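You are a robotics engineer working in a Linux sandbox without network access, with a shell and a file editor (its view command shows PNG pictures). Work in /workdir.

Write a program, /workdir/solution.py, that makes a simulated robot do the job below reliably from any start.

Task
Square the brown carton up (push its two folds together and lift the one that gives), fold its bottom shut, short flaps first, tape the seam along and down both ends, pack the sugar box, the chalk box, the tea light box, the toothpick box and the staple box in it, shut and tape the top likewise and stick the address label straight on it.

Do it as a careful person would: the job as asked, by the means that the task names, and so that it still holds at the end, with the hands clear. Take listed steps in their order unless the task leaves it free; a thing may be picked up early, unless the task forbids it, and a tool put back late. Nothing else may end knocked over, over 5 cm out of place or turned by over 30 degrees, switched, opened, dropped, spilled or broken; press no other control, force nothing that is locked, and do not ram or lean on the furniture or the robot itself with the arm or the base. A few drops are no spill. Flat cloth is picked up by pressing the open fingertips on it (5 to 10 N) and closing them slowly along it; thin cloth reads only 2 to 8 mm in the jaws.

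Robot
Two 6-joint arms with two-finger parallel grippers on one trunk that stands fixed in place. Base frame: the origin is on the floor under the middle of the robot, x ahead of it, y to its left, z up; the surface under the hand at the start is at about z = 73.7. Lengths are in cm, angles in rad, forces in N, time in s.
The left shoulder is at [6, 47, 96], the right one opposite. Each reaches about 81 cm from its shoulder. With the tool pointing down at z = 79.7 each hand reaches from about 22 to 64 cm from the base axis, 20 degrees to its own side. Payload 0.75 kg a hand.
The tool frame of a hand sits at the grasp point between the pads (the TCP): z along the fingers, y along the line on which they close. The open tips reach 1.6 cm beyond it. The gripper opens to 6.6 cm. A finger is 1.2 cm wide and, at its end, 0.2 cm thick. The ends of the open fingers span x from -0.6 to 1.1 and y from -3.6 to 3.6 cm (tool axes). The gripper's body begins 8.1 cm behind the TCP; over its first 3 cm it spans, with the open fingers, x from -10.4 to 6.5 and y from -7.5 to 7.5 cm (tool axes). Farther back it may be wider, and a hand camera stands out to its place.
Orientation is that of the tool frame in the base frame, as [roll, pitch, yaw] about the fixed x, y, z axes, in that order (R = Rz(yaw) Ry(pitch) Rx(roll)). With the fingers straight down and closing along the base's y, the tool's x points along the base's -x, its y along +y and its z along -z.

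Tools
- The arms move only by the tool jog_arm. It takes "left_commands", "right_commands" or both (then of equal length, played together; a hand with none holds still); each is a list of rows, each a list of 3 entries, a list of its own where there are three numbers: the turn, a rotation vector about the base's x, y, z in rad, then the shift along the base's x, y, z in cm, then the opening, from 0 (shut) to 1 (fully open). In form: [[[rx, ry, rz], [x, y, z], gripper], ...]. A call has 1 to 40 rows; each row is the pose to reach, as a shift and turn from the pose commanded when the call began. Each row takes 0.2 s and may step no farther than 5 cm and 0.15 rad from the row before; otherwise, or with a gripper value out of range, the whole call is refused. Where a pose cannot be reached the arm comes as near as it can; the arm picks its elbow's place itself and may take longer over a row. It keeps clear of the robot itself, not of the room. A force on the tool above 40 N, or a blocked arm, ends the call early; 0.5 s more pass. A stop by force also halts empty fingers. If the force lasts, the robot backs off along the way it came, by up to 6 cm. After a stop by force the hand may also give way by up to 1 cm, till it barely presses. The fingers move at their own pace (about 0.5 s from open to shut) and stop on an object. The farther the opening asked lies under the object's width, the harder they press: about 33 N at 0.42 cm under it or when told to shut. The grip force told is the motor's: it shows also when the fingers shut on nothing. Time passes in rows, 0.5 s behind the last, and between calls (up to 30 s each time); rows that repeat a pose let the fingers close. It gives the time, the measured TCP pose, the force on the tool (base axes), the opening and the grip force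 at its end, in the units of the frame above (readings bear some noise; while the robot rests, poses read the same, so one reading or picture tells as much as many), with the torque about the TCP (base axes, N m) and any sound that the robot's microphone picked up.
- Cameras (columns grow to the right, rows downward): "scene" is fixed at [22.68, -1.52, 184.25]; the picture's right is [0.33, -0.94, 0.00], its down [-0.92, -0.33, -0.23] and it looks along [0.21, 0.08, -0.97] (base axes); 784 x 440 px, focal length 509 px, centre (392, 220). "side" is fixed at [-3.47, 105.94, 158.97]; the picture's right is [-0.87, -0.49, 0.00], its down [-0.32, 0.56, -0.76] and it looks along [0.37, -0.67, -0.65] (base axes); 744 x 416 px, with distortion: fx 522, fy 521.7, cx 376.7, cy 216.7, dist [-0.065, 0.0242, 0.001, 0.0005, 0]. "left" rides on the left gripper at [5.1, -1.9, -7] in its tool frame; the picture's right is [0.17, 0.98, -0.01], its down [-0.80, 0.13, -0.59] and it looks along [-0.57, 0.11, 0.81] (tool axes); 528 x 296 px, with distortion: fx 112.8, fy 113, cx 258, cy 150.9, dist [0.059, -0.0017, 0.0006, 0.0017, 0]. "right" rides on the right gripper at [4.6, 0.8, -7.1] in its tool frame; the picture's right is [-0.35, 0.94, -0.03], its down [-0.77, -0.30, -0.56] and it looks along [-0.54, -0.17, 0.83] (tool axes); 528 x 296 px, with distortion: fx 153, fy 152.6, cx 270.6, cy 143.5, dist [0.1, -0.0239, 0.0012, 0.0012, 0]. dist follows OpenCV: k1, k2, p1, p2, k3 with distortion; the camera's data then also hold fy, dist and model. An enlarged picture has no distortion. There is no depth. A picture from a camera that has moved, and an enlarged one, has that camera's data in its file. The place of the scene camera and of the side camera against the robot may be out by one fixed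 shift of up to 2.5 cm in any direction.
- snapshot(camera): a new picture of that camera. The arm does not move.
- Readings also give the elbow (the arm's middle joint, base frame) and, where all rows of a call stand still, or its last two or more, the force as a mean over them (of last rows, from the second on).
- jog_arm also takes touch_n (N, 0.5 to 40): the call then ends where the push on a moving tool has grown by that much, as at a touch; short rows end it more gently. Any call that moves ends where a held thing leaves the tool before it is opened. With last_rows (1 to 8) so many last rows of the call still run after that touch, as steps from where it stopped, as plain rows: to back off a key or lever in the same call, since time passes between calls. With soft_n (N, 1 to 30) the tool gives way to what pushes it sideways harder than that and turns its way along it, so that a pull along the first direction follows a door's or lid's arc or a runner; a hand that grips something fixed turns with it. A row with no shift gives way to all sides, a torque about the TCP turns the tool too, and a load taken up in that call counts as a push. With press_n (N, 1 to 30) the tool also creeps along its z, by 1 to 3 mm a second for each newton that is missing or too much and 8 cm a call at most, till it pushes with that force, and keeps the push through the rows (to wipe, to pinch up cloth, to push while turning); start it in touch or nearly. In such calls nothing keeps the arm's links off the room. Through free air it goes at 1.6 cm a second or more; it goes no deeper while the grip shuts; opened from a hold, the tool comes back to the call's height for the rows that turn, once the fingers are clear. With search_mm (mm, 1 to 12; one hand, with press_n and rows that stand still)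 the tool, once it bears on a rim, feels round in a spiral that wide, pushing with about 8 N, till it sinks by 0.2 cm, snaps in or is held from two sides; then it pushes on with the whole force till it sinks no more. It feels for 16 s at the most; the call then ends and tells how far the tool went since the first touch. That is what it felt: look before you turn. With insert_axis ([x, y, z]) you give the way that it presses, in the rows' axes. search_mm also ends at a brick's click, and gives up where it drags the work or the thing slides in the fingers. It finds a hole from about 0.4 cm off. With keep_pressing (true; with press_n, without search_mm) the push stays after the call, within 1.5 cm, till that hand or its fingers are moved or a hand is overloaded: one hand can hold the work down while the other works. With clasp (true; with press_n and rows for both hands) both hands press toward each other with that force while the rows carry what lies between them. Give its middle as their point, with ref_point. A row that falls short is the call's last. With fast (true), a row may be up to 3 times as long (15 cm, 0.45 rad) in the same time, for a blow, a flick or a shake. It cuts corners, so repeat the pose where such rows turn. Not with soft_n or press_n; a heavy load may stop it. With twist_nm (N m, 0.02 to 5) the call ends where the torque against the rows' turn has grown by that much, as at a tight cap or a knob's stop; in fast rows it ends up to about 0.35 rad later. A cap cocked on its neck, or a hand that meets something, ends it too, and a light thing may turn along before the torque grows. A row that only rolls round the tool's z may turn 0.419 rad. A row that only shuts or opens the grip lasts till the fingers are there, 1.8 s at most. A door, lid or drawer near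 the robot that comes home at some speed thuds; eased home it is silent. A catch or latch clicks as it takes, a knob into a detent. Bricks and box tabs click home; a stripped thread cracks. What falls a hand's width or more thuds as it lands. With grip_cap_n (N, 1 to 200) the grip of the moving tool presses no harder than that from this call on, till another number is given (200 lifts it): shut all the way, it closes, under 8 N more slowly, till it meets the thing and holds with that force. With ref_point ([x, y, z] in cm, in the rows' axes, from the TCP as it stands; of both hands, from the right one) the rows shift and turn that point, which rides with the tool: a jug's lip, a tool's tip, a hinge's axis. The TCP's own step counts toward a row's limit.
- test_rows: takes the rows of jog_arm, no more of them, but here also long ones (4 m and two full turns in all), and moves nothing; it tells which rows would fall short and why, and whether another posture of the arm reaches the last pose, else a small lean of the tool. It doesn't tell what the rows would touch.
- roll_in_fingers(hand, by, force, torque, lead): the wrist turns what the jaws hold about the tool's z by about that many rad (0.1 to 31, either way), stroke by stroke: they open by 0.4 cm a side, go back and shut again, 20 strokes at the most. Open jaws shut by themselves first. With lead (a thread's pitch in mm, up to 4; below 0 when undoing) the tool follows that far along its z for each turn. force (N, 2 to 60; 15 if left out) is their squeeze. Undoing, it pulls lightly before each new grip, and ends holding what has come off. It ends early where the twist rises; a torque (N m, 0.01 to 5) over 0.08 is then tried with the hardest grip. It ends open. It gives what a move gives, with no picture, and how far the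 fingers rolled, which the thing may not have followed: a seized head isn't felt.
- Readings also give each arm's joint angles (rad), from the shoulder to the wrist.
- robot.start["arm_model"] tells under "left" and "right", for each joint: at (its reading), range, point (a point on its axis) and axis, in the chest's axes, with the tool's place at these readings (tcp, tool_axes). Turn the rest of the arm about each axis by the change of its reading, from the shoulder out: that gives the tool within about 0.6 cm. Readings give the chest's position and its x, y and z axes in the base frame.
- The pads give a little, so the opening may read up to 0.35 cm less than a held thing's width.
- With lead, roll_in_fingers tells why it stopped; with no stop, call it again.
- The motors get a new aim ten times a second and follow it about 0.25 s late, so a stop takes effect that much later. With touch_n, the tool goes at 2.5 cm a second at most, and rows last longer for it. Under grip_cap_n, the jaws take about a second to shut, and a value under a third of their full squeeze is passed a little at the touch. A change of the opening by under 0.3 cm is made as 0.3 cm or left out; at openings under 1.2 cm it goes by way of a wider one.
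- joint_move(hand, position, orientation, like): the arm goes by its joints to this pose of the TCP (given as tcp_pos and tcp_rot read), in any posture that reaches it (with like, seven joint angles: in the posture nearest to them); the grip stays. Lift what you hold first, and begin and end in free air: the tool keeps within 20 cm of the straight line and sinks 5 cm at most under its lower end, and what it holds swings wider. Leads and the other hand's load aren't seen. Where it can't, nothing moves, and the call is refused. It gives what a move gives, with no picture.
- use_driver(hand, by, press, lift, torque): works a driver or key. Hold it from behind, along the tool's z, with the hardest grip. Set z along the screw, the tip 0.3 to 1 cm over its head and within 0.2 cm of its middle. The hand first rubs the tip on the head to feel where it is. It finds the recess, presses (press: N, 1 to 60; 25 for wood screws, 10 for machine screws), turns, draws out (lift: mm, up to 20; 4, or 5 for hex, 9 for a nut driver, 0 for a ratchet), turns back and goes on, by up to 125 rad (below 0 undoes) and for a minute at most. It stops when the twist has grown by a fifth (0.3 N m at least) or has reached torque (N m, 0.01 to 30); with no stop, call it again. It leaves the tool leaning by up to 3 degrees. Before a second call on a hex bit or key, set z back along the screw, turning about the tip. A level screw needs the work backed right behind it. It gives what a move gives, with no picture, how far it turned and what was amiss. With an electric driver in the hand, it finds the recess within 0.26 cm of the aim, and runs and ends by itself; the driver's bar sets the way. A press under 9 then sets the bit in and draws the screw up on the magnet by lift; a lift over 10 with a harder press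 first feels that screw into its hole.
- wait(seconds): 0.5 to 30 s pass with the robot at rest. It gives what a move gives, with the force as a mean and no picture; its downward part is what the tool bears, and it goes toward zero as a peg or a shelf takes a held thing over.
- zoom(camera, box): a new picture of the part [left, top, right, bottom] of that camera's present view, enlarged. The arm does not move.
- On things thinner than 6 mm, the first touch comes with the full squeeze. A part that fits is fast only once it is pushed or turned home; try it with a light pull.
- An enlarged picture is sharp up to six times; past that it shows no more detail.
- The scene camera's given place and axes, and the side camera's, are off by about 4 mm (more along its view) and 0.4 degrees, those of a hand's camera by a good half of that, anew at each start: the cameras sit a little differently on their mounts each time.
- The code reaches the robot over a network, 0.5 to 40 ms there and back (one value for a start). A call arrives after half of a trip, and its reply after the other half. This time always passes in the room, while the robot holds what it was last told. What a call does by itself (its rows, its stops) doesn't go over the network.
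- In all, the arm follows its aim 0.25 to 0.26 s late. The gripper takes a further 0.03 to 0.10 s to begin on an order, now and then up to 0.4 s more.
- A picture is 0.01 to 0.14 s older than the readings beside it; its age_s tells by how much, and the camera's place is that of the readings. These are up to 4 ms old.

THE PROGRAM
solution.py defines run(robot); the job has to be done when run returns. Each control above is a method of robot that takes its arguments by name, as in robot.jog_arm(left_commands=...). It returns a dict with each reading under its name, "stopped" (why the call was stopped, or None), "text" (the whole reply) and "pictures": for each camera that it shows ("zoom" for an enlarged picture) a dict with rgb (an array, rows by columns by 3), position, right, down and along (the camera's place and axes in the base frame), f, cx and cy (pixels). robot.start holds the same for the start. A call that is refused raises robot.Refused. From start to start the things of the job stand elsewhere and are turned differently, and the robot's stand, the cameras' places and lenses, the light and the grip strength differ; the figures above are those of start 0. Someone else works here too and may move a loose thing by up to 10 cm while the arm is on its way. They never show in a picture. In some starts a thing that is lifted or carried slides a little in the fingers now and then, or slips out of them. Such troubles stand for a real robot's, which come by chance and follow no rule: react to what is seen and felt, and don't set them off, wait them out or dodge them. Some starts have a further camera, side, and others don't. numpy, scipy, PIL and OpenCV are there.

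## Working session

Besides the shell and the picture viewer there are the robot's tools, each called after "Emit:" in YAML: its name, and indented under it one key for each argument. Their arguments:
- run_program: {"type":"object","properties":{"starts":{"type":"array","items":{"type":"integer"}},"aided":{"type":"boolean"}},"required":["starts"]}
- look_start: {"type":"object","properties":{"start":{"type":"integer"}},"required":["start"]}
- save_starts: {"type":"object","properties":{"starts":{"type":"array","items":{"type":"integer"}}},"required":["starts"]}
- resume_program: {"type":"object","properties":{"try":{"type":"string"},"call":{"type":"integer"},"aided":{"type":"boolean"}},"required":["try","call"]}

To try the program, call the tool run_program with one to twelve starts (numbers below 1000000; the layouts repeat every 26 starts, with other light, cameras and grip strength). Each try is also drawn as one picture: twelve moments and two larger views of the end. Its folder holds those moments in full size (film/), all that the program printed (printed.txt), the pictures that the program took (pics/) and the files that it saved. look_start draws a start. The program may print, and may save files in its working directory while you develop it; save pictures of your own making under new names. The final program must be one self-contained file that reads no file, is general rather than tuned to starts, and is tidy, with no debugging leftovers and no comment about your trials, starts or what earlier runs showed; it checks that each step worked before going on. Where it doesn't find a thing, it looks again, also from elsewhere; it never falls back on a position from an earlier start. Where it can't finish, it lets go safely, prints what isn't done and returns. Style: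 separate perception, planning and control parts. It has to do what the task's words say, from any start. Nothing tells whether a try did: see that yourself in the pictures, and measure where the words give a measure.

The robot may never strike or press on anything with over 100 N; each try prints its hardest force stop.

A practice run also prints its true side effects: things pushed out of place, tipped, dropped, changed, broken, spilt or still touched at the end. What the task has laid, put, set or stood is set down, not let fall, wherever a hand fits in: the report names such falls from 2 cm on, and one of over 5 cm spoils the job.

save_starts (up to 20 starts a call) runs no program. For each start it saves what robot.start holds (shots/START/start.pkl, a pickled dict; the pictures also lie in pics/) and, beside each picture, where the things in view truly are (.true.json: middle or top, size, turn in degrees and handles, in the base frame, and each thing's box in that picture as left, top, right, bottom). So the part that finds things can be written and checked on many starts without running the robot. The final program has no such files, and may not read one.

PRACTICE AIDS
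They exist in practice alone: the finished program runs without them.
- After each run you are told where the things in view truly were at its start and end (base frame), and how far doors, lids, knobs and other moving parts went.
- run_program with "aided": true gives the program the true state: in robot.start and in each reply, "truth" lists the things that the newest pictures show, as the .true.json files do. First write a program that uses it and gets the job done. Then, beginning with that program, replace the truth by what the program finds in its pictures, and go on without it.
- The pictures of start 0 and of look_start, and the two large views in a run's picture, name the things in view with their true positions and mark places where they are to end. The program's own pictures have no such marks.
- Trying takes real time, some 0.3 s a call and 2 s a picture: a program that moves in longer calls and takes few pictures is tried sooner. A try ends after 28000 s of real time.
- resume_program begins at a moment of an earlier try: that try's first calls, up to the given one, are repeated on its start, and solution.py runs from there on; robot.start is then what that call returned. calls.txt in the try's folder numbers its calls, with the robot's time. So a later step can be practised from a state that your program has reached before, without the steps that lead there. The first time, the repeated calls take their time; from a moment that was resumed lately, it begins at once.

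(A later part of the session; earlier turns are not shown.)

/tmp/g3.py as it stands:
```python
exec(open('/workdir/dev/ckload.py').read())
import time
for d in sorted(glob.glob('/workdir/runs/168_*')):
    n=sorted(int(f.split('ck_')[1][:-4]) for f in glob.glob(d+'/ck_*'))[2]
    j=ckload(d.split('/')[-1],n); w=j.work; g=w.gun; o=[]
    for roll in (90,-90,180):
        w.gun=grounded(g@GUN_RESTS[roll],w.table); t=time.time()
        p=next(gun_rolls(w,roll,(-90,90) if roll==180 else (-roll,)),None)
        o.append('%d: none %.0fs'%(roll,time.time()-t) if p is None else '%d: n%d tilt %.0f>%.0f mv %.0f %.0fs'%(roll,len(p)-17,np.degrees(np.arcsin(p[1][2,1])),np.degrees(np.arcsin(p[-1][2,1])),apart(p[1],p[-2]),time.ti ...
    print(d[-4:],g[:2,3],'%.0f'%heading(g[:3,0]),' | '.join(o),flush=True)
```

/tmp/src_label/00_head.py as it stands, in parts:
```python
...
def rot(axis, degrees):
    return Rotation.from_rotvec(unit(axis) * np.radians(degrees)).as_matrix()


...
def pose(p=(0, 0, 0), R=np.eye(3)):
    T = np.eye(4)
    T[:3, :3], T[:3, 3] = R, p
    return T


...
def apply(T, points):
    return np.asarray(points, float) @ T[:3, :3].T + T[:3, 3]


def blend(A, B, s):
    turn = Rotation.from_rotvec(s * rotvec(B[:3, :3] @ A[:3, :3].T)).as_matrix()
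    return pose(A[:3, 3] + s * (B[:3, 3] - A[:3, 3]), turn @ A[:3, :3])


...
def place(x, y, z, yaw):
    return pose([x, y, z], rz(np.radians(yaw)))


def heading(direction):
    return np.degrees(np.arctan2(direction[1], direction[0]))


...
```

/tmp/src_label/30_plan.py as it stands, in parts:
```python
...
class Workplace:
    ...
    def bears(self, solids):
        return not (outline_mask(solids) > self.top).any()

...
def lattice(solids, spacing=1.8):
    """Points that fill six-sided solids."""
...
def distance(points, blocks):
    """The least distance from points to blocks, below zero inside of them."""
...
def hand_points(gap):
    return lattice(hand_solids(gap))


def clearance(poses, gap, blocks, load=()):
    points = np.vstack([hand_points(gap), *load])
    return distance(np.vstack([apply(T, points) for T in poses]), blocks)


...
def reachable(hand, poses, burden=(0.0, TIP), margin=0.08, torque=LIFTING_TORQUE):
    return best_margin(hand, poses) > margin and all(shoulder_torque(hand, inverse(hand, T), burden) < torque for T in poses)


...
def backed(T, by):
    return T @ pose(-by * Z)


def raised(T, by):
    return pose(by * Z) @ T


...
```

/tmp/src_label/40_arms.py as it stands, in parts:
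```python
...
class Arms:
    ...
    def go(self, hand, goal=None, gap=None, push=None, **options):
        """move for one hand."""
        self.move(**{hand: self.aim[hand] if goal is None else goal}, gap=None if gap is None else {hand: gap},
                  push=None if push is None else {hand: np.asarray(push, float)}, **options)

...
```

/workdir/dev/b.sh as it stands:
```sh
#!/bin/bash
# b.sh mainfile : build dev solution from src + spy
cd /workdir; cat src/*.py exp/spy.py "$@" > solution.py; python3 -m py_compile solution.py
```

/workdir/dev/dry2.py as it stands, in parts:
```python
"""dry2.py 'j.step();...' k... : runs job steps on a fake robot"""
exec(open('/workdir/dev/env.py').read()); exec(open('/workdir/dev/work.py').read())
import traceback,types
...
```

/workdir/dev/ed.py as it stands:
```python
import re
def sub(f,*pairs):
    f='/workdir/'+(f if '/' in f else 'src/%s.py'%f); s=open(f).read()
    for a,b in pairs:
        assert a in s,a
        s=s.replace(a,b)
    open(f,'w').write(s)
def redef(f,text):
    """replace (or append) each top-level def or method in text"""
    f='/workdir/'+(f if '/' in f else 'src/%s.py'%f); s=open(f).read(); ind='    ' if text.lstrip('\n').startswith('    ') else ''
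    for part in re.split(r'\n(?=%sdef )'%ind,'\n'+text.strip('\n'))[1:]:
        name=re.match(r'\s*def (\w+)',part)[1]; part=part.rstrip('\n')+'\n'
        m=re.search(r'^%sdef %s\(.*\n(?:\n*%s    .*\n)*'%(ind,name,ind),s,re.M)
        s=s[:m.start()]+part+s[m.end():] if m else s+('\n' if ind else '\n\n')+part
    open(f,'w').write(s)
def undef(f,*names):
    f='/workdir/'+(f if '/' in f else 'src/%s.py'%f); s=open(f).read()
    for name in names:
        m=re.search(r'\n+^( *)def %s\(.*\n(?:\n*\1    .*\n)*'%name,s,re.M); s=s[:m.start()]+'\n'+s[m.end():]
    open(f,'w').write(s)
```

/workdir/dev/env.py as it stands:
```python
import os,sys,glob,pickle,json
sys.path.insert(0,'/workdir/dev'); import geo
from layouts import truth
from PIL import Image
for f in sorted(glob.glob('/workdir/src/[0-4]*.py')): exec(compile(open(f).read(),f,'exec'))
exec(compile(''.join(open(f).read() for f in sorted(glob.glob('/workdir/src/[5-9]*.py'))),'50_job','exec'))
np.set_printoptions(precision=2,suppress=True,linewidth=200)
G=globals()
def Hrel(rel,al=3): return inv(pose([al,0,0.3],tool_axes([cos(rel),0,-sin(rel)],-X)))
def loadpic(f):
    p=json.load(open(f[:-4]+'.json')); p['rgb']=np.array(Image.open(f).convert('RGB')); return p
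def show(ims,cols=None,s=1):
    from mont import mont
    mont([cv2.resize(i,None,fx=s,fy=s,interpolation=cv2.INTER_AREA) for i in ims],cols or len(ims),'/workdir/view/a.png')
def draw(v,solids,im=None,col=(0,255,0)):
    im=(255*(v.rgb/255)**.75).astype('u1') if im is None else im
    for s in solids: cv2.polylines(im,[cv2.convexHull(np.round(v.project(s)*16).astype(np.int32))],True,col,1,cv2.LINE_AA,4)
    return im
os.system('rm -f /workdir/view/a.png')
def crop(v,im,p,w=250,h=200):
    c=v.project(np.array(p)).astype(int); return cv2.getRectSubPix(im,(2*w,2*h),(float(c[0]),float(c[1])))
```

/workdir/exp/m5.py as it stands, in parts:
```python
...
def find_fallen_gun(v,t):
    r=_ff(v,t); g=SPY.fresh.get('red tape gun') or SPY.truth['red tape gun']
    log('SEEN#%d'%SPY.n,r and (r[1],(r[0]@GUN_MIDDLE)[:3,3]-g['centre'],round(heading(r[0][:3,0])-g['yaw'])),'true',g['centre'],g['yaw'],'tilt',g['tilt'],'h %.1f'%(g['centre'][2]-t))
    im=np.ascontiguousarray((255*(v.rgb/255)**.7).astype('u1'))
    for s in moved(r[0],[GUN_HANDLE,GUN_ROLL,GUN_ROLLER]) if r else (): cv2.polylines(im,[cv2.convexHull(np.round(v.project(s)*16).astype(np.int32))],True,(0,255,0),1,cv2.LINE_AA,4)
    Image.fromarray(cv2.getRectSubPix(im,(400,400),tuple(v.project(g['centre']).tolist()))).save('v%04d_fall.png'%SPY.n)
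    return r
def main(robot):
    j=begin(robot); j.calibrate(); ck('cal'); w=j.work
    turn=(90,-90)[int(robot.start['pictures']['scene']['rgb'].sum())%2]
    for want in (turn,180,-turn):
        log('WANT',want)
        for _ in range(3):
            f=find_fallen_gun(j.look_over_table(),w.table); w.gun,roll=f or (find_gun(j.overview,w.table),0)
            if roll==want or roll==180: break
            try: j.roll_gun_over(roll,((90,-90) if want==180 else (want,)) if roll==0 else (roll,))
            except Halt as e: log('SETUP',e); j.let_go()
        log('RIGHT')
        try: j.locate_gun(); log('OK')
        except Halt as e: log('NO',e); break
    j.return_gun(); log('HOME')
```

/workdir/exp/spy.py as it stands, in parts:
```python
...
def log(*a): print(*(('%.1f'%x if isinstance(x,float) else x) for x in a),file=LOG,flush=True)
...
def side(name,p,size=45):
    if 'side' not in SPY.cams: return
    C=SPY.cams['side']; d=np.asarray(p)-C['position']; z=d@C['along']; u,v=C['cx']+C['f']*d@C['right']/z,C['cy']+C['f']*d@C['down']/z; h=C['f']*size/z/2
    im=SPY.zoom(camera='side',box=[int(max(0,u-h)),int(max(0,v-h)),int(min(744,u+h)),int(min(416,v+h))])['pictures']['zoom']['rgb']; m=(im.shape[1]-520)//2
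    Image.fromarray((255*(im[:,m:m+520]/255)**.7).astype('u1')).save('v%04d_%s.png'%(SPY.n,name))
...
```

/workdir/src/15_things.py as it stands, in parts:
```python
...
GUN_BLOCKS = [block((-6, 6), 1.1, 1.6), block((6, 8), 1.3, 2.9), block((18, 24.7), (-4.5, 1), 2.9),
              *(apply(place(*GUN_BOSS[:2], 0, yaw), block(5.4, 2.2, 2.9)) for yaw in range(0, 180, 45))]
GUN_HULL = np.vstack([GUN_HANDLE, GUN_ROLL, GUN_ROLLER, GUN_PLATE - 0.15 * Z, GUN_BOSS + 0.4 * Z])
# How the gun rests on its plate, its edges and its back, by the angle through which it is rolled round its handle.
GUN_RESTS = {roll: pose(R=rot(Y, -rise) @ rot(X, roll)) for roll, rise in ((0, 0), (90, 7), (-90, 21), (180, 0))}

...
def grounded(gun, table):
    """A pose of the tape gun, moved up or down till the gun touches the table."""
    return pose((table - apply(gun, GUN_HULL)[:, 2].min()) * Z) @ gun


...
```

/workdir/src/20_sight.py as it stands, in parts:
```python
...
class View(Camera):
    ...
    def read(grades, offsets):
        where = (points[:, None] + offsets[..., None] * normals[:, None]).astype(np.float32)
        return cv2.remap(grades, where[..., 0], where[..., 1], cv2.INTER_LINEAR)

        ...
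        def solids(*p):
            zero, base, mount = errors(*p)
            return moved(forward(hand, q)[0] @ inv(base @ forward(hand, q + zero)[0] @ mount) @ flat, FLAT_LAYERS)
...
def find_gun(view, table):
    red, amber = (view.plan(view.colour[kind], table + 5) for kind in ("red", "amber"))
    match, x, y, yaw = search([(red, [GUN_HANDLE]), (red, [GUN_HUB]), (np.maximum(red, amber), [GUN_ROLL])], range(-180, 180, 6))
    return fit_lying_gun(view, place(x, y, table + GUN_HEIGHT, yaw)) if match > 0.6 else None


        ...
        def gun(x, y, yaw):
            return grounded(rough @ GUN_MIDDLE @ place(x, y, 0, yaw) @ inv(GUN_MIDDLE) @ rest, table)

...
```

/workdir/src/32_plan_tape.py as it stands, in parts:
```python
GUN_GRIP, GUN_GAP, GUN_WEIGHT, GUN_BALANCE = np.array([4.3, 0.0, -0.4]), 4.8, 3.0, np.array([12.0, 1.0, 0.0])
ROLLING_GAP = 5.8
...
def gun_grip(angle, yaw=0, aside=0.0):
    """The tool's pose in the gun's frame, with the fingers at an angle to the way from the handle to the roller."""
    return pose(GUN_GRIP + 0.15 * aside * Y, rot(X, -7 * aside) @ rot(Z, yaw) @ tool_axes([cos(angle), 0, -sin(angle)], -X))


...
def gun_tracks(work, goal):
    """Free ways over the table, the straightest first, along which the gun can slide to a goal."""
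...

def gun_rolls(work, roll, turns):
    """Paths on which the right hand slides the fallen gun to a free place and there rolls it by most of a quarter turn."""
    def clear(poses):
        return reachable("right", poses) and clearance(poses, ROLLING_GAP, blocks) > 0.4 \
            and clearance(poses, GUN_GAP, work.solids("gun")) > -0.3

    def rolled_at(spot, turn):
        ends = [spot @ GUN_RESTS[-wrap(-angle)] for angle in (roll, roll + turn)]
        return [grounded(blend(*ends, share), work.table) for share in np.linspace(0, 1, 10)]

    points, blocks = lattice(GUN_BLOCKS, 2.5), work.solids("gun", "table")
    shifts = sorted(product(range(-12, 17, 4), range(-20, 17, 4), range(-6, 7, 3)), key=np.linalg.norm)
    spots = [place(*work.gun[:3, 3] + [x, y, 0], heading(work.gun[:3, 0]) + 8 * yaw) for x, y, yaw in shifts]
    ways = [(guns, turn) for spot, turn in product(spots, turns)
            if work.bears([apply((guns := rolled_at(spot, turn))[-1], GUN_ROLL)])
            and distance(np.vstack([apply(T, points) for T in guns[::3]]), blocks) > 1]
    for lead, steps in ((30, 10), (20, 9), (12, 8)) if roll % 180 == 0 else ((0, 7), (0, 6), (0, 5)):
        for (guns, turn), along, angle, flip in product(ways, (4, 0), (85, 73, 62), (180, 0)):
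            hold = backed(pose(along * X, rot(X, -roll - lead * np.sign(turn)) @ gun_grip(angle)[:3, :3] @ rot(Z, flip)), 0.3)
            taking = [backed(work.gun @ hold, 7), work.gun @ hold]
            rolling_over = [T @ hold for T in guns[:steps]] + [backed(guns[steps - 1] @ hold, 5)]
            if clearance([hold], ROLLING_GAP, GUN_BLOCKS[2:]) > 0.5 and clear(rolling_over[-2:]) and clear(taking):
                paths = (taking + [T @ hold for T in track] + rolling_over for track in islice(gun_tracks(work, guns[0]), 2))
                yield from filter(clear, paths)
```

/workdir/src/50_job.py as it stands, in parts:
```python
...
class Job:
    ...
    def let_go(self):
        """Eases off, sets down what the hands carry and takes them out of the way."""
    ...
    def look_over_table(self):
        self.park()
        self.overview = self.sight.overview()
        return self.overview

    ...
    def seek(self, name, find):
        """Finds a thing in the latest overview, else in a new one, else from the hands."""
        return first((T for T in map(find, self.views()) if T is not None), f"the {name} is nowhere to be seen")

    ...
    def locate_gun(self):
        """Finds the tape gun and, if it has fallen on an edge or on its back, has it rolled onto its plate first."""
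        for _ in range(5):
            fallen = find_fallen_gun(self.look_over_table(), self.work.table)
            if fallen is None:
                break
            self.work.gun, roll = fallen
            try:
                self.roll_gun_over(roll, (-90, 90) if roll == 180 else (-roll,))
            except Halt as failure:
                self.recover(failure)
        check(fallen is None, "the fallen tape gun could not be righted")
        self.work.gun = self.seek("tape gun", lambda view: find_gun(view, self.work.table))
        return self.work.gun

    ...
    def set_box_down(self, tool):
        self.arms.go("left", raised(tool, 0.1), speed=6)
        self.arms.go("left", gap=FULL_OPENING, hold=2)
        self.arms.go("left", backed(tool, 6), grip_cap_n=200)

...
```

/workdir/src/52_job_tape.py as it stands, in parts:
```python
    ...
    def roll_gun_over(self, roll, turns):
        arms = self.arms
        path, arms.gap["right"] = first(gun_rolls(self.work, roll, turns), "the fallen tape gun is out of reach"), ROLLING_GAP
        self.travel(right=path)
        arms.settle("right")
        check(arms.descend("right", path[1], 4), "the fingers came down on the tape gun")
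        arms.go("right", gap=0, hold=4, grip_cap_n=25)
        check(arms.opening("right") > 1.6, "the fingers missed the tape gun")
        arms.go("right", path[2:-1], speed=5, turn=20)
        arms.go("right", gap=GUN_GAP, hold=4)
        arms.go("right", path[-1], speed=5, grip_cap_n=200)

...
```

View /workdir/view/a.png

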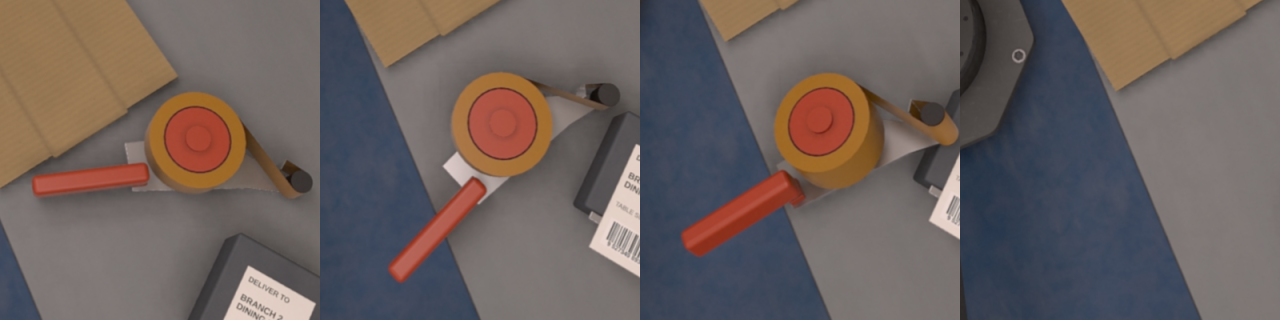

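View /workdir/runs/171_start1103/film.png

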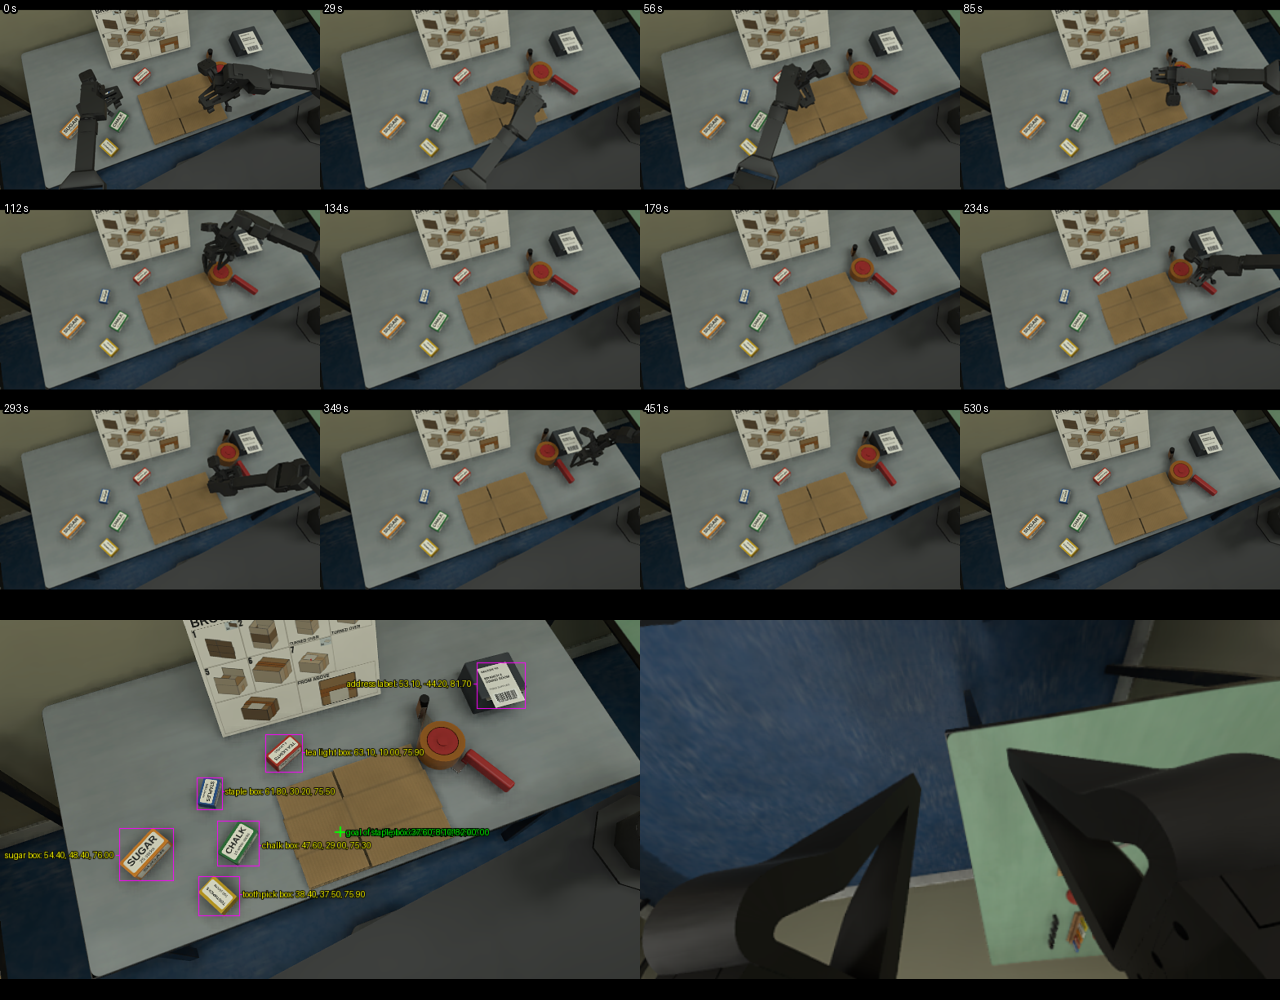

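```bash
cd /workdir; python3 - <<'E'
f='/workdir/src/32_plan_tape.py'; s=open(f).read(); s=s[:s.index('def gun_rolls')]
s+='''def gun_turnovers(work, roll, turns):
    """Ways, the nearest first, in which the gun can roll by a quarter turn at a free place that is well on the table."""
    points, blocks = lattice(GUN_BLOCKS, 2.5), work.solids("gun", "table")
    shifts = sorted(product(range(-12, 17, 4), range(-20, 17, 4), range(-6, 7, 3)), key=np.linalg.norm)
    for (x, y, yaw), turn in product(shifts, turns):
        spot = place(*work.gun[:3, 3] + [x, y, 0], heading(work.gun[:3, 0]) + 8 * yaw)
        ends = [spot @ GUN_RESTS[angle % 360] for angle in (roll, roll + turn)]
        guns = [grounded(blend(*ends, share), work.table) for share in np.linspace(0, 1, 10)]
        if work.bears([apply(T, GUN_HULL) for T in ends]) and min(distance(apply(T, points), blocks) for T in guns[::3]) > 1.5:
            yield guns


def gun_rolls(work, roll, turns):
    """Paths on which the right hand slides the fallen gun to a free place and rolls it there till it tips onto its next side."""
    def clear(poses):
        return reachable("right", poses) and clearance(poses, ROLLING_GAP, work.solids("gun", "table")) > 0.4

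    def off_table(T):
        return raised(T, max(0, work.table + 0.4 - apply(T, hand_points(ROLLING_GAP))[:, 2].min()))

    holds = [backed(pose(along * X, rot(X, -roll) @ gun_grip(angle)[:3, :3] @ rot(Z, flip)), 0.3)
             for along, angle, flip in product((4, 0), (85, 73, 62), (180, 0))]
    holds = [hold for hold in holds if clear([backed(work.gun @ hold, 7), work.gun @ hold])]
    for steps, guns, hold in product((7, 6, 5) if roll % 180 else (10, 9), gun_turnovers(work, roll, turns), holds):
        last = off_table(guns[steps - 1] @ hold)
        for track in islice(gun_tracks(work, guns[0]), 2 if clear([last, backed(last, 5)]) else 0):
            path = [backed(work.gun @ hold, 7), *(off_table(T @ hold) for T in track + guns[:steps]), backed(last, 5)]
            if clear(path):
                yield path
'''
open(f,'w').write(s)
exec(open('/workdir/dev/ed.py').read())
sub('15_things',('(90, 7), (-90, 21), (180, 0))','(90, 7), (180, 0), (270, 21))'))
sub('50_job',('(-90, 90) if roll == 180 else (-roll,)','(-90, 90) if roll == 180 else (roll - 180,)'))
sub('52_job_tape',('''        arms.go("right", gap=GUN_GAP, hold=4)
        arms.go("right", path[-1], speed=5''','''        arms.go("right", gap=ROLLING_GAP, hold=4)
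        arms.go("right", path[-1], speed=5'''),('grip_cap_n=25)','grip_cap_n=200)'),('''path[-1], speed=5, grip_cap_n=200)''','''path[-1], speed=5)'''))
f='/workdir/exp/m5.py'; s=open(f).read(); s=s[:s.index('    for want in')]
s+='''    for want in (turn%360,180,-turn%360):
        log('WANT',want)
        for _ in range(3 if want==180 else 2):
            f=find_fallen_gun(j.look_over_table(),w.table); w.gun,roll=f or (j.seek('gun',lambda v:find_gun(v,w.table)),0)
            if roll==want or roll==180: break
            try: j.roll_gun_over(roll,((90,-90) if want==180 else (180-want,)) if roll==0 else (180-roll,))
            except Halt as e: log('SETUP',e); j.let_go(); break
        log('RIGHT')
        try: j.locate_gun(); log('OK')
        except Halt as e: log('NO',e); break
'''
open(f,'w').write(s)
E
sed -i 's/(90,-90,180)/(90,270,180)/; s/else (-roll,)/else (roll-180,)/; s/glob.glob(.\/workdir\/runs\/168_\*.)):/glob.glob("\/workdir\/runs\/168_*"))[int(sys.argv[1])::4]:/' /tmp/g3.py; (timeout 100 python3 /tmp/g3.py 0 & timeout 100 python3 /tmp/g3.py 3; wait); dev/b.sh exp/m5.py && echo built
```

```text
1034 [ 56.71 -30.87] 35 90: n5 tilt -0>-60 mv 2 2s | 270: n5 tilt -0>60 mv 4 2s | 180: n8 tilt -0>-83 mv 6 3s
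1065 [ 35.96 -25.65] 9 90: n5 tilt 0>60 mv 2 2s | 270: n5 tilt -0>60 mv 1 2s | 180: n8 tilt -0>69 mv 5 3s
1071 [ 44.13 -40.23] 11 90: n5 tilt -0>-60 mv 5 1s | 270: none 1s | 180: n8 tilt -0>-83 mv 5 2s
1084 [ 30.1  -27.95] 14 90: n4 tilt -0>-50 mv 4 2s | 270: n5 tilt -0>60 mv 6 2s | 180: n8 tilt -0>69 mv 8 3s
1089 [ 48.39 -31.34] 8 90: n5 tilt -0>-60 mv 2 1s | 270: n5 tilt -0>60 mv 1 1s | 180: n8 tilt -0>-83 mv 5 3s
1099 [ 30.68 -40.86] -42 90: n5 tilt -0>-60 mv 2 1s | 270: n5 tilt -0>60 mv 10 2s | 180: n8 tilt -0>-83 mv 8 2s
built
```

```bash
cd /workdir; ls runs | tail -3; grep -c "def gun_turnovers" solution.py; tail -16 solution.py
```

```text
171_start1099
171_start1103
171_start1110
1
    for s in moved(r[0],[GUN_HANDLE,GUN_ROLL,GUN_ROLLER]) if r else (): cv2.polylines(im,[cv2.convexHull(np.round(v.project(s)*16).astype(np.int32))],True,(0,255,0),1,cv2.LINE_AA,4)
    Image.fromarray(cv2.getRectSubPix(im,(400,400),tuple(v.project(g['centre']).tolist()))).save('v%04d_fall.png'%SPY.n)
    return r
def main(robot):
    j=begin(robot); j.calibrate(); ck('cal'); w=j.work
    turn=(90,-90)[int(robot.start['pictures']['scene']['rgb'].sum())%2]
    for want in (turn%360,180,-turn%360):
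        log('WANT',want)
        for _ in range(3 if want==180 else 2):
            f=find_fallen_gun(j.look_over_table(),w.table); w.gun,roll=f or (j.seek('gun',lambda v:find_gun(v,w.table)),0)
            if roll==want or roll==180: break
            try: j.roll_gun_over(roll,((90,-90) if want==180 else (180-want,)) if roll==0 else (180-roll,))
            except Halt as e: log('SETUP',e); j.let_go(); break
        log('RIGHT')
        try: j.locate_gun(); log('OK')
        except Halt as e: log('NO',e); break
```

Emit:
run_program:
  starts: [1110,1089,1099,1103]
  aided: true

```text
start 1110: the program ran to its end; ended at 241 s after 109 calls; force stops 0; side effects: tape gun on the floor; picture: runs/172_start1110/film.png
truly, at the start (base frame, cm): brown carton middle [46.1, 15.1, 74.9], turned -104.0 degrees; sugar box middle [58.1, 31.8, 76.5], turned 43.0 degrees; brown carton inside top [41.8, 16.2, 82.6], turned -104.0 degrees; chalk box middle [65.6, 15.1, 75.8], turned 61.0 degrees; tea light box middle [50.9, 48.5, 76.4], turned -110.0 degrees; toothpick box middle [45.1, 36.9, 76.4], turned 15.0 degrees; staple box middle [64.5, 41.4, 76.0], turned -37.0 degrees; address label middle [41.4, -36.5, 82.2], turned -104.0 degrees; brown carton back bottom flap middle [33.9, 2.7, 75.8], turned to 0.0 degrees (shut 90.0, open 0.0); brown carton back wall middle [42.5, 0.5, 75.8], turned to 178.0 degrees (shut 90.0, open 0.0); red tape gun middle [38.6, -18.1, 77.6], turned 13.0 degrees; brown carton back top flap middle [51.1, -1.6, 75.8], turned to 0.0 degrees (shut 90.0, open 0.0); brown carton front bottom flap middle [37.5, 17.2, 74.9], turned to 0.0 degrees (shut 90.0, open 0.0); brown carton left bottom flap middle [38.6, 20.1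, 75.5], turned to 0.0 degrees (shut 90.0, open 0.0); brown carton left wall middle [46.9, 18.0, 75.5], turned to 2.0 degrees (shut 90.0, open 0.0); brown carton front top flap middle [54.8, 12.9, 74.9], turned to 0.0 degrees (shut 90.0, open 0.0)
truly, at the end (base frame, cm): brown carton middle [46.1, 15.1, 74.9], turned -104.0 degrees; sugar box middle [58.1, 31.8, 76.5], turned 43.0 degrees; brown carton inside top [41.8, 16.2, 82.6], turned -104.0 degrees; chalk box middle [65.6, 15.1, 75.8], turned 61.0 degrees; tea light box middle [50.9, 48.5, 76.4], turned -110.0 degrees; toothpick box middle [45.1, 36.9, 76.4], turned 15.0 degrees; staple box middle [64.5, 41.4, 76.0], turned -37.0 degrees; address label middle [41.5, -36.6, 82.2], turned -106.0 degrees
truly, parts that move: brown carton back bottom flap turns from 90 (shut) to 0 (open) degrees: 0 at the start, 0 to 0 on the way, 0 at the end; brown carton back wall turns from 90 (shut) to 0 (open) degrees: 178 at the start, 178 to 178 on the way, 178 at the end; brown carton back top flap turns from 90 (shut) to 0 (open) degrees: 0 at the start, 0 to 0 on the way, 0 at the end; brown carton front bottom flap turns from 90 (shut) to 0 (open) degrees: 0 at the start, 0 to 0 on the way, 0 at the end; brown carton left bottom flap turns from 90 (shut) to 0 (open) degrees: 0 at the start, 0 to 0 on the way, 0 at the end; brown carton left wall turns from 90 (shut) to 0 (open) degrees: 2 at the start, 2 to 2 on the way, 2 at the end; brown carton front top flap turns from 90 (shut) to 0 (open) degrees: 0 at the start, 0 to 0 on the way, 0 at the end; brown carton left top flap turns from 90 (shut) to 0 (open) degrees: 0 at the start, 0 to 0 on the way, 0 at the end

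start 1089: the program ran to its end; ended at 298 s after 149 calls; force stops 0; side effects: tape gun on the floor; picture: runs/172_start1089/film.png
truly, at the start (base frame, cm): brown carton middle [40.2, 1.5, 74.8], turned -69.0 degrees; sugar box middle [51.8, 28.9, 76.4], turned 20.0 degrees; brown carton inside top [36.1, -0.1, 82.5], turned -69.0 degrees; chalk box middle [55.3, 43.5, 75.7], turned 96.0 degrees; tea light box middle [36.0, 27.8, 76.3], turned 124.0 degrees; toothpick box middle [34.4, 37.9, 76.3], turned -155.0 degrees; staple box middle [39.8, 18.3, 75.9], turned 49.0 degrees; address label middle [60.8, -46.9, 82.1], turned -41.0 degrees; brown carton left bottom flap middle [31.2, 1.3, 75.5], turned to 0.0 degrees (shut 90.0, open 0.0); brown carton front bottom flap middle [31.9, -1.6, 74.8], turned to 0.0 degrees (shut 90.0, open 0.0); brown carton left top flap middle [47.1, 7.3, 75.5], turned to 0.0 degrees (shut 90.0, open 0.0); brown carton back bottom flap middle [37.2, -15.7, 75.7], turned to 0.0 degrees (shut 90.0, open 0.0); brown carton left wall middle [39.2, 4.3, 75.5], turned to 2.0 degrees (shut 90.0, open 0.0); brown carton front top flap middle [48.6, 4.6, 74.8], turned to 0.0 degrees (shut 90.0, open 0.0); brown carton back wall middle [45.5, -12.5, 75.7], turned to 178.0 degrees (shut 90.0, open 0.0); brown carton right wall middle [46.6, -15.4, 75.1], turned to 2.0 degrees (shut 90.0, open 0.0)
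truly, at the end (base frame, cm): brown carton middle [40.2, 1.5, 74.8], turned -69.0 degrees; sugar box middle [51.8, 28.9, 76.4], turned 20.0 degrees; brown carton inside top [36.1, -0.1, 82.5], turned -69.0 degrees; chalk box middle [55.3, 43.5, 75.7], turned 96.0 degrees; tea light box middle [36.0, 27.8, 76.3], turned 124.0 degrees; toothpick box middle [34.4, 37.9, 76.3], turned -155.0 degrees; staple box middle [39.8, 18.3, 75.9], turned 49.0 degrees; address label middle [60.8, -46.9, 82.1], turned -41.0 degrees
truly, parts that move: brown carton left bottom flap turns from 90 (shut) to 0 (open) degrees: 0 at the start, 0 to 0 on the way, 0 at the end; brown carton front bottom flap turns from 90 (shut) to 0 (open) degrees: 0 at the start, 0 to 0 on the way, 0 at the end; brown carton left top flap turns from 90 (shut) to 0 (open) degrees: 0 at the start, 0 to 0 on the way, 0 at the end; brown carton back bottom flap turns from 90 (shut) to 0 (open) degrees: 0 at the start, 0 to 0 on the way, 0 at the end; brown carton left wall turns from 90 (shut) to 0 (open) degrees: 2 at the start, 2 to 2 on the way, 2 at the end; brown carton front top flap turns from 90 (shut) to 0 (open) degrees: 0 at the start, 0 to 0 on the way, 0 at the end; brown carton back wall turns from 90 (shut) to 0 (open) degrees: 178 at the start, 178 to 178 on the way, 178 at the end; brown carton right wall turns from 90 (shut) to 0 (open) degrees: 2 at the start, 2 to 2 on the way, 2 at the end

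start 1099: the program ran to its end; ended at 399 s after 209 calls; force stops 0; side effects: none; picture: runs/172_start1099/film.png
truly, at the start (base frame, cm): sugar box middle [63.4, 9.7, 75.5], turned -60.0 degrees; brown carton inside top [34.5, -8.7, 81.6], turned -93.0 degrees; chalk box middle [40.9, 35.8, 74.8], turned -121.0 degrees; tea light box middle [51.3, 32.3, 75.4], turned 3.0 degrees; toothpick box middle [57.2, 1.0, 75.4], turned 62.0 degrees; staple box middle [40.8, 12.4, 75.0], turned -178.0 degrees; address label middle [29.7, -58.0, 81.2], turned -90.0 degrees; brown carton left bottom flap middle [30.6, -5.4, 74.6], turned to 0.0 degrees (shut 90.0, open 0.0); brown carton front bottom flap middle [30.0, -8.4, 73.9], turned to 0.0 degrees (shut 90.0, open 0.0); brown carton left wall middle [39.0, -5.8, 74.6], turned to 2.0 degrees (shut 90.0, open 0.0); brown carton back bottom flap middle [29.4, -23.4, 74.7], turned to 0.1 degrees (shut 90.0, open 0.0); brown carton back wall middle [38.2, -23.8, 74.7], turned to 178.0 degrees (shut 90.0, open 0.0); brown carton left top flap middle [47.5, -6.2, 74.6], turned to 0.0 degrees (shut 90.0, open 0.0); brown carton front top flap middle [47.8, -9.2, 73.9], turned to 0.0 degrees (shut 90.0, open 0.0); brown carton back top flap middle [47.1, -24.2, 74.7], turned to 0.0 degrees (shut 90.0, open 0.0); red tape gun middle [41.4, -39.3, 76.6], turned -43.0 degrees
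truly, at the end (base frame, cm): sugar box middle [63.4, 9.7, 75.5], turned -60.0 degrees; brown carton inside top [34.2, -8.2, 81.5], turned -92.0 degrees; chalk box middle [40.9, 35.8, 74.8], turned -121.0 degrees; tea light box middle [51.3, 32.3, 75.4], turned 3.0 degrees; toothpick box middle [57.2, 1.0, 75.4], turned 62.0 degrees; staple box middle [40.8, 12.4, 75.0], turned -178.0 degrees; address label middle [29.7, -58.0, 81.2], turned -90.0 degrees; label feeder middle [32.3, -57.9, 77.4], turned -90.0 degrees; red tape gun middle [41.0, -67.5, 80.2], turned -56.0 degrees
truly, parts that move: brown carton left bottom flap turns from 90 (shut) to 0 (open) degrees: 0 at the start, 0 to 0.4 on the way, 0.4 at the end; brown carton front bottom flap turns from 90 (shut) to 0 (open) degrees: 0 at the start, 0 to 0 on the way, -0 at the end; brown carton left wall turns from 90 (shut) to 0 (open) degrees: 2 at the start, 2 to 2 on the way, 2 at the end; brown carton back bottom flap turns from 90 (shut) to 0 (open) degrees: 0.1 at the start, 0.1 to 0.3 on the way, 0.3 at the end; brown carton back wall turns from 90 (shut) to 0 (open) degrees: 178 at the start, 178 to 178 on the way, 178 at the end; brown carton left top flap turns from 90 (shut) to 0 (open) degrees: 0 at the start, 0 to 0.3 on the way, 0.3 at the end; brown carton front top flap turns from 90 (shut) to 0 (open) degrees: 0 at the start, 0 to 0.1 on the way, 0.1 at the end; brown carton back top flap turns from 90 (shut) to 0 (open) degrees: 0 at the start, 0 to 0.3 on the way, 0.3 at the end

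start 1103: the program ran to its end; ended at 261 s after 130 calls; force stops 0; side effects: none; picture: runs/172_start1103/film.png
truly, at the start (base frame, cm): brown carton middle [42.0, 7.6, 74.3], turned -97.0 degrees; sugar box middle [54.4, 48.4, 76.0], turned -65.0 degrees; brown carton inside top [37.6, 8.1, 82.0], turned -97.0 degrees; chalk box middle [47.6, 29.0, 75.3], turned -57.0 degrees; tea light box middle [63.1, 10.0, 75.9], turned 108.0 degrees; toothpick box middle [38.4, 37.5, 75.9], turned 22.0 degrees; staple box middle [61.8, 30.2, 75.5], turned 144.0 degrees; address label middle [53.1, -44.1, 81.7], turned -101.0 degrees; brown carton back bottom flap middle [31.4, -6.2, 75.3], turned to 0.0 degrees (shut 90.0, open 0.0); brown carton left wall middle [42.4, 10.6, 75.0], turned to 2.0 degrees (shut 90.0, open 0.0); brown carton back wall middle [40.2, -7.3, 75.3], turned to 178.0 degrees (shut 90.0, open 0.0); brown carton left top flap middle [50.8, 9.5, 75.0], turned to 0.0 degrees (shut 90.0, open 0.0); brown carton left bottom flap middle [33.9, 11.6, 75.0], turned to 0.0 degrees (shut 90.0, open 0.0); brown carton front bottom flap middle [33.2, 8.6, 74.3], turned to 0.0 degrees (shut 90.0, open 0.0); brown carton front top flap middle [50.8, 6.5, 74.3], turned to 0.0 degrees (shut 90.0, open 0.0); brown carton back top flap middle [49.0, -8.4, 75.3], turned to 0.0 degrees (shut 90.0, open 0.0)
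truly, at the end (base frame, cm): brown carton middle [42.0, 7.6, 74.3], turned -97.0 degrees; sugar box middle [54.4, 48.4, 76.0], turned -65.0 degrees; brown carton inside top [37.6, 8.1, 82.0], turned -97.0 degrees; chalk box middle [47.6, 29.0, 75.3], turned -57.0 degrees; tea light box middle [63.1, 10.0, 75.9], turned 108.0 degrees; toothpick box middle [38.4, 37.5, 75.9], turned 22.0 degrees; staple box middle [61.8, 30.2, 75.5], turned 144.0 degrees; address label middle [53.1, -44.1, 81.7], turned -101.0 degrees; red tape gun middle [24.9, -63.9, 77.1], turned 68.0 degrees
truly, parts that move: brown carton back bottom flap turns from 90 (shut) to 0 (open) degrees: 0 at the start, 0 to 0 on the way, 0 at the end; brown carton left wall turns from 90 (shut) to 0 (open) degrees: 2 at the start, 2 to 2 on the way, 2 at the end; brown carton back wall turns from 90 (shut) to 0 (open) degrees: 178 at the start, 178 to 178 on the way, 178 at the end; brown carton left top flap turns from 90 (shut) to 0 (open) degrees: 0 at the start, 0 to 0 on the way, 0 at the end; brown carton left bottom flap turns from 90 (shut) to 0 (open) degrees: 0 at the start, 0 to 0 on the way, 0 at the end; brown carton front bottom flap turns from 90 (shut) to 0 (open) degrees: 0 at the start, 0 to 0 on the way, 0 at the end; brown carton front top flap turns from 90 (shut) to 0 (open) degrees: 0 at the start, 0 to 0 on the way, 0 at the end; brown carton back top flap turns from 90 (shut) to 0 (open) degrees: 0 at the start, 0 to 0 on the way, 0 at the end
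```

```bash
cd /workdir; cp dev/solution_run169.py solution.py; for d in runs/172_*; do echo $d; grep -v "^#\|^  fit" $d/log.txt | cut -c1-170 | sed 's/array//'; done
```

```text
runs/172_start1089
CK cal 72 t=125
WANT 270
SEEN#78 None true [56.6, -26.7, 77.5] -4.0 tilt 0 h 3.2
SEEN#92 (270, ([ 1.7, -8.2, -0.9]), 56) true [48.7, -29.6, 80.1] 35.0 tilt 90 h 5.8
RIGHT
SEEN#98 (270, ([ 1.7, -8.2, -0.9]), 55) true [48.7, -29.6, 80.1] 35.0 tilt 90 h 5.8
SEEN#111 None true [51.2, -40.5, 78.4] 63.0 tilt 9 h 4.1
OK
WANT 180
SEEN#117 None true [51.2, -40.5, 78.4] 63.0 tilt 9 h 4.1
  !124  heard: thud
SEEN#131 None true [46.6, -39.8, 80.6] 59.0 tilt 90 h 6.3
FAIL [('seek', 1884), ('first', 889)] <run_path>.Halt: the gun is nowhere to be seen
runs/172_start1099
CK cal 71 t=124
WANT 270
SEEN#77 None true [41.4, -39.3, 76.6] -43.0 tilt 0 h 3.0
SETUP the fallen tape gun is out of reach
RIGHT
SEEN#86 None true [41.4, -39.3, 76.6] -43.0 tilt 0 h 3.0
OK
WANT 180
SEEN#92 None true [41.4, -39.3, 76.6] -43.0 tilt 0 h 3.0
SEEN#108 (180, ([ 2.1,  1.7, -4.8]), 14) true [41.6, -49.5, 81.2] -80.0 tilt 99 h 7.6
RIGHT
SEEN#114 (180, ([ 2.2,  1.7, -4.8]), 14) true [41.6, -49.5, 81.2] -80.0 tilt 99 h 7.6
  !119  right hand out of reach, approached as far as the arm can: row 1 (row 1: the arm can't take that pose from this posture; short by 0.0 cm and 0.07 rad) [1.43, -0.2
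SEEN#129 (270, ([-4.5, -6.7, -0.8]), 43) true [53.8, -47.4, 79.3] 15.0 tilt 90 h 5.7
Trying again: the fingers came down on the tape gun.
SEEN#143 None true [48.9, -48.9, 76.6] 46.0 tilt 0 h 3.0
OK
WANT 90
SEEN#149 None true [48.9, -48.9, 76.6] 46.0 tilt 0 h 3.0
SEEN#162 None true [38.0, -69.6, 81.4] -48.0 tilt 90 h 7.8
SETUP the fingers missed the tape gun
RIGHT
SEEN#191 None true [41.0, -67.5, 80.2] -56.0 tilt 90 h 6.6
OK
runs/172_start1103
CK cal 70 t=133
WANT 90
SEEN#76 None true [43.8, -26.3, 77.1] 23.0 tilt 0 h 3.2
SEEN#92 (90, ([ -6.7, -16.3,  -2.7]), 48) true [45.2, -34.9, 81.3] 12.0 tilt 90 h 7.4
RIGHT
SEEN#98 (90, ([ -6.7, -16.2,  -2.7]), 48) true [45.2, -34.9, 81.3] 12.0 tilt 90 h 7.4
SEEN#112 None true [24.9, -63.9, 77.1] 68.0 tilt 0 h 3.2
NO the tape gun is nowhere to be seen
runs/172_start1110
CK cal 65 t=127
WANT 90
SEEN#69 None true [38.6, -18.1, 77.6] 13.0 tilt 0 h 2.8
SETUP the fallen tape gun is out of reach
RIGHT
SEEN#76 None true [38.6, -18.1, 77.6] 13.0 tilt 0 h 2.8
OK
WANT 180
SEEN#80 None true [38.6, -18.1, 77.6] 13.0 tilt 0 h 2.8
  !89  heard: thud
SEEN#93 None true [41.2, -22.6, 80.9] -18.0 tilt 90 h 6.1
FAIL [('seek', 1884), ('first', 889)] <run_path>.Halt: the gun is nowhere to be seen
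```

```bash
cd /workdir; cmp solution.py dev/solution_run169.py && echo safe; python3 - <<'E'
exec(open('/workdir/dev/env.py').read())
ims=[]
for s,ns in ((1089,(98,111,131)),(1099,(114,129,143,162)),(1103,(98,112)),(1110,(93,))):
    for n in ns:
        im=np.array(Image.open('/workdir/runs/172_start%d/v%04d_fall.png'%(s,n))); cv2.putText(im,'%d #%d'%(s,n),(3,22),0,.8,(255,255,0),2); ims.append(im)
show(ims,5,.7)
E
awk '/SEEN#78/,/SEEN#131/' runs/172_start1089/log.txt | cut -d'|' -f1 | cut -c1-100;  awk '/SEEN#98/,/SEEN#112/' runs/172_start1103/log.txt | cut -d'|' -f1| cut -c1-100
```

```text
safe
SEEN#78 None true [56.6, -26.7, 77.5] -4.0 tilt 0 h 3.2
#79 r [ 50.1 -27.4  83.2] e [0.1 0.1 0.6] F [-2  0  1] o 5.8 
#80 r [ 50.1 -27.5  82.6] e [ 0.1 -0.1  0. ] F [-3 -1  1] o 5.8 
#81 r [ 51.8 -27.7  75.5] e [-0.2 -0.1 -0.4] F [-4 -1  1] o 5.8 
#82 r [ 51.9 -27.6  75.6] e [-0.1 -0.  -0.4] F [-4 -3  3] o 2.2 
#83 r [ 51.4 -36.9  81.2] e [-0.4  0.6 -0.4] F [-7  0  7] o 2.2 
#84 r [ 51.5 -37.4  81.2] e [-0.3  0.2 -0.5] F [-3 -2  2] o 5.8 
#85 r [ 47.4 -35.3  81.6] e [ 0.1 -0.1 -0.4] F [ 2  3 -7] o 5.8 
#86 r [ 10. -76. 106.] e [-0. -0. -0.] F [ 1  0 -3] o 5.8 
SEEN#92 (270, array([ 1.7, -8.2, -0.9]), 56) true [48.7, -29.6, 80.1] 35.0 tilt 90 h 5.8
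RIGHT
SEEN#98 (270, array([ 1.7, -8.2, -0.9]), 55) true [48.7, -29.6, 80.1] 35.0 tilt 90 h 5.8
#99 r [ 50.6 -51.5  81.1] e [0.  0.1 0.1] F [-5  2  1] o 5.8 
#100 r [ 50.7 -46.8  76.6] e [ 0.2 -0.5  0.1] F [ 2 -1  2] o 5.8 
#101 r [ 50.6 -46.6  76.5] e [ 0.1 -0.3  0.1] F [-1 -1  2] o 3.4 
#102 r [ 45.8 -46.3  78.3] e [ 0.1 -0.1 -0. ] F [-6  2  2] o 3.4 
#103 r [ 45.8 -46.2  78.3] e [0. 0. 0.] F [-8  2  2] o 5.8 
#104 r [ 47.9 -50.1  80.2] e [-0.   0.1  0. ] F [-9  4  1] o 5.8 
#105 r [ 10.  -76.1 105.9] e [-0.  -0.1 -0.1] F [ 1 -5  2] o 5.8 
SEEN#111 None true [51.2, -40.5, 78.4] 63.0 tilt 9 h 4.1
OK
WANT 180
SEEN#117 None true [51.2, -40.5, 78.4] 63.0 tilt 9 h 4.1
#118 r [ 49.2 -46.8  82.9] e [-0.   0.1  0.1] F [ 1 -1  2] o 5.8 
#119 r [ 50.2 -45.2  76.2] e [-0.1 -0.   0.2] F [-4  0  2] o 5.8 
#120 r [ 50.3 -45.2  76.3] e [-0.1 -0.   0.2] F [-5  0  2] o 2.2 
#121 r [ 49.4 -45.   83.2] e [-0.2 -0.  -0.4] F [-1  0  0] o 2.2 
#122 r [ 49.5 -44.9  83.4] e [-0.2  0.1 -0.3] F [-2  1  3] o 5.8 
#123 r [ 45.  -45.6  83.2] e [0.3 0.  0.1] F [4 0 0] o 5.8 
#124 r [ 14.7 -74.2 103.6] e [ 4.7  1.8 -2.4] F [ 0 -1 -1] o 5.8 
  !124  heard: thud
#125 r [ 10.1 -75.9 106. ] e [0.1 0.1 0. ] F [ 0  0 -3] o 5.8 
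SEEN#131 None true [46.6, -39.8, 80.6] 59.0 tilt 90 h 6.3
SEEN#98 (90, array([ -6.7, -16.2,  -2.7]), 48) true [45.2, -34.9, 81.3] 12.0 tilt 90 h 7.4
#99 r [ 32.3 -61.8  80.7] e [-0.2 -0.2  0.1] F [ 0 -2  2] o 5.8 
#100 r [ 32.5 -61.6  80.5] e [-0.   0.1 -0. ] F [ 1 -1  3] o 5.8 
#101 r [ 34.6 -58.   74.9] e [0.1 0.1 0.1] F [0 0 2] o 5.8 
#102 r [ 34.5 -58.   74.8] e [ 0.   0.2 -0. ] F [0 0 3] o 3.4 
#103 r [ 34.9 -58.2  77.3] e [-0.  -0.  -0.2] F [-1 -2 -2] o 3.4 
#104 r [ 35.  -58.3  77.3] e [-0.  -0.1 -0.2] F [ 1 -2  0] o 5.8 
#105 r [ 31.1 -60.2  79.5] e [ 0.1  0.1 -0.1] F [ 0 -1 -6] o 5.8 
#106 r [ 10.2 -76.1 106. ] e [ 0.2 -0.1 -0. ] F [ 1 -2 -2] o 5.8 
SEEN#112 None true [24.9, -63.9, 77.1] 68.0 tilt 0 h 3.2
```

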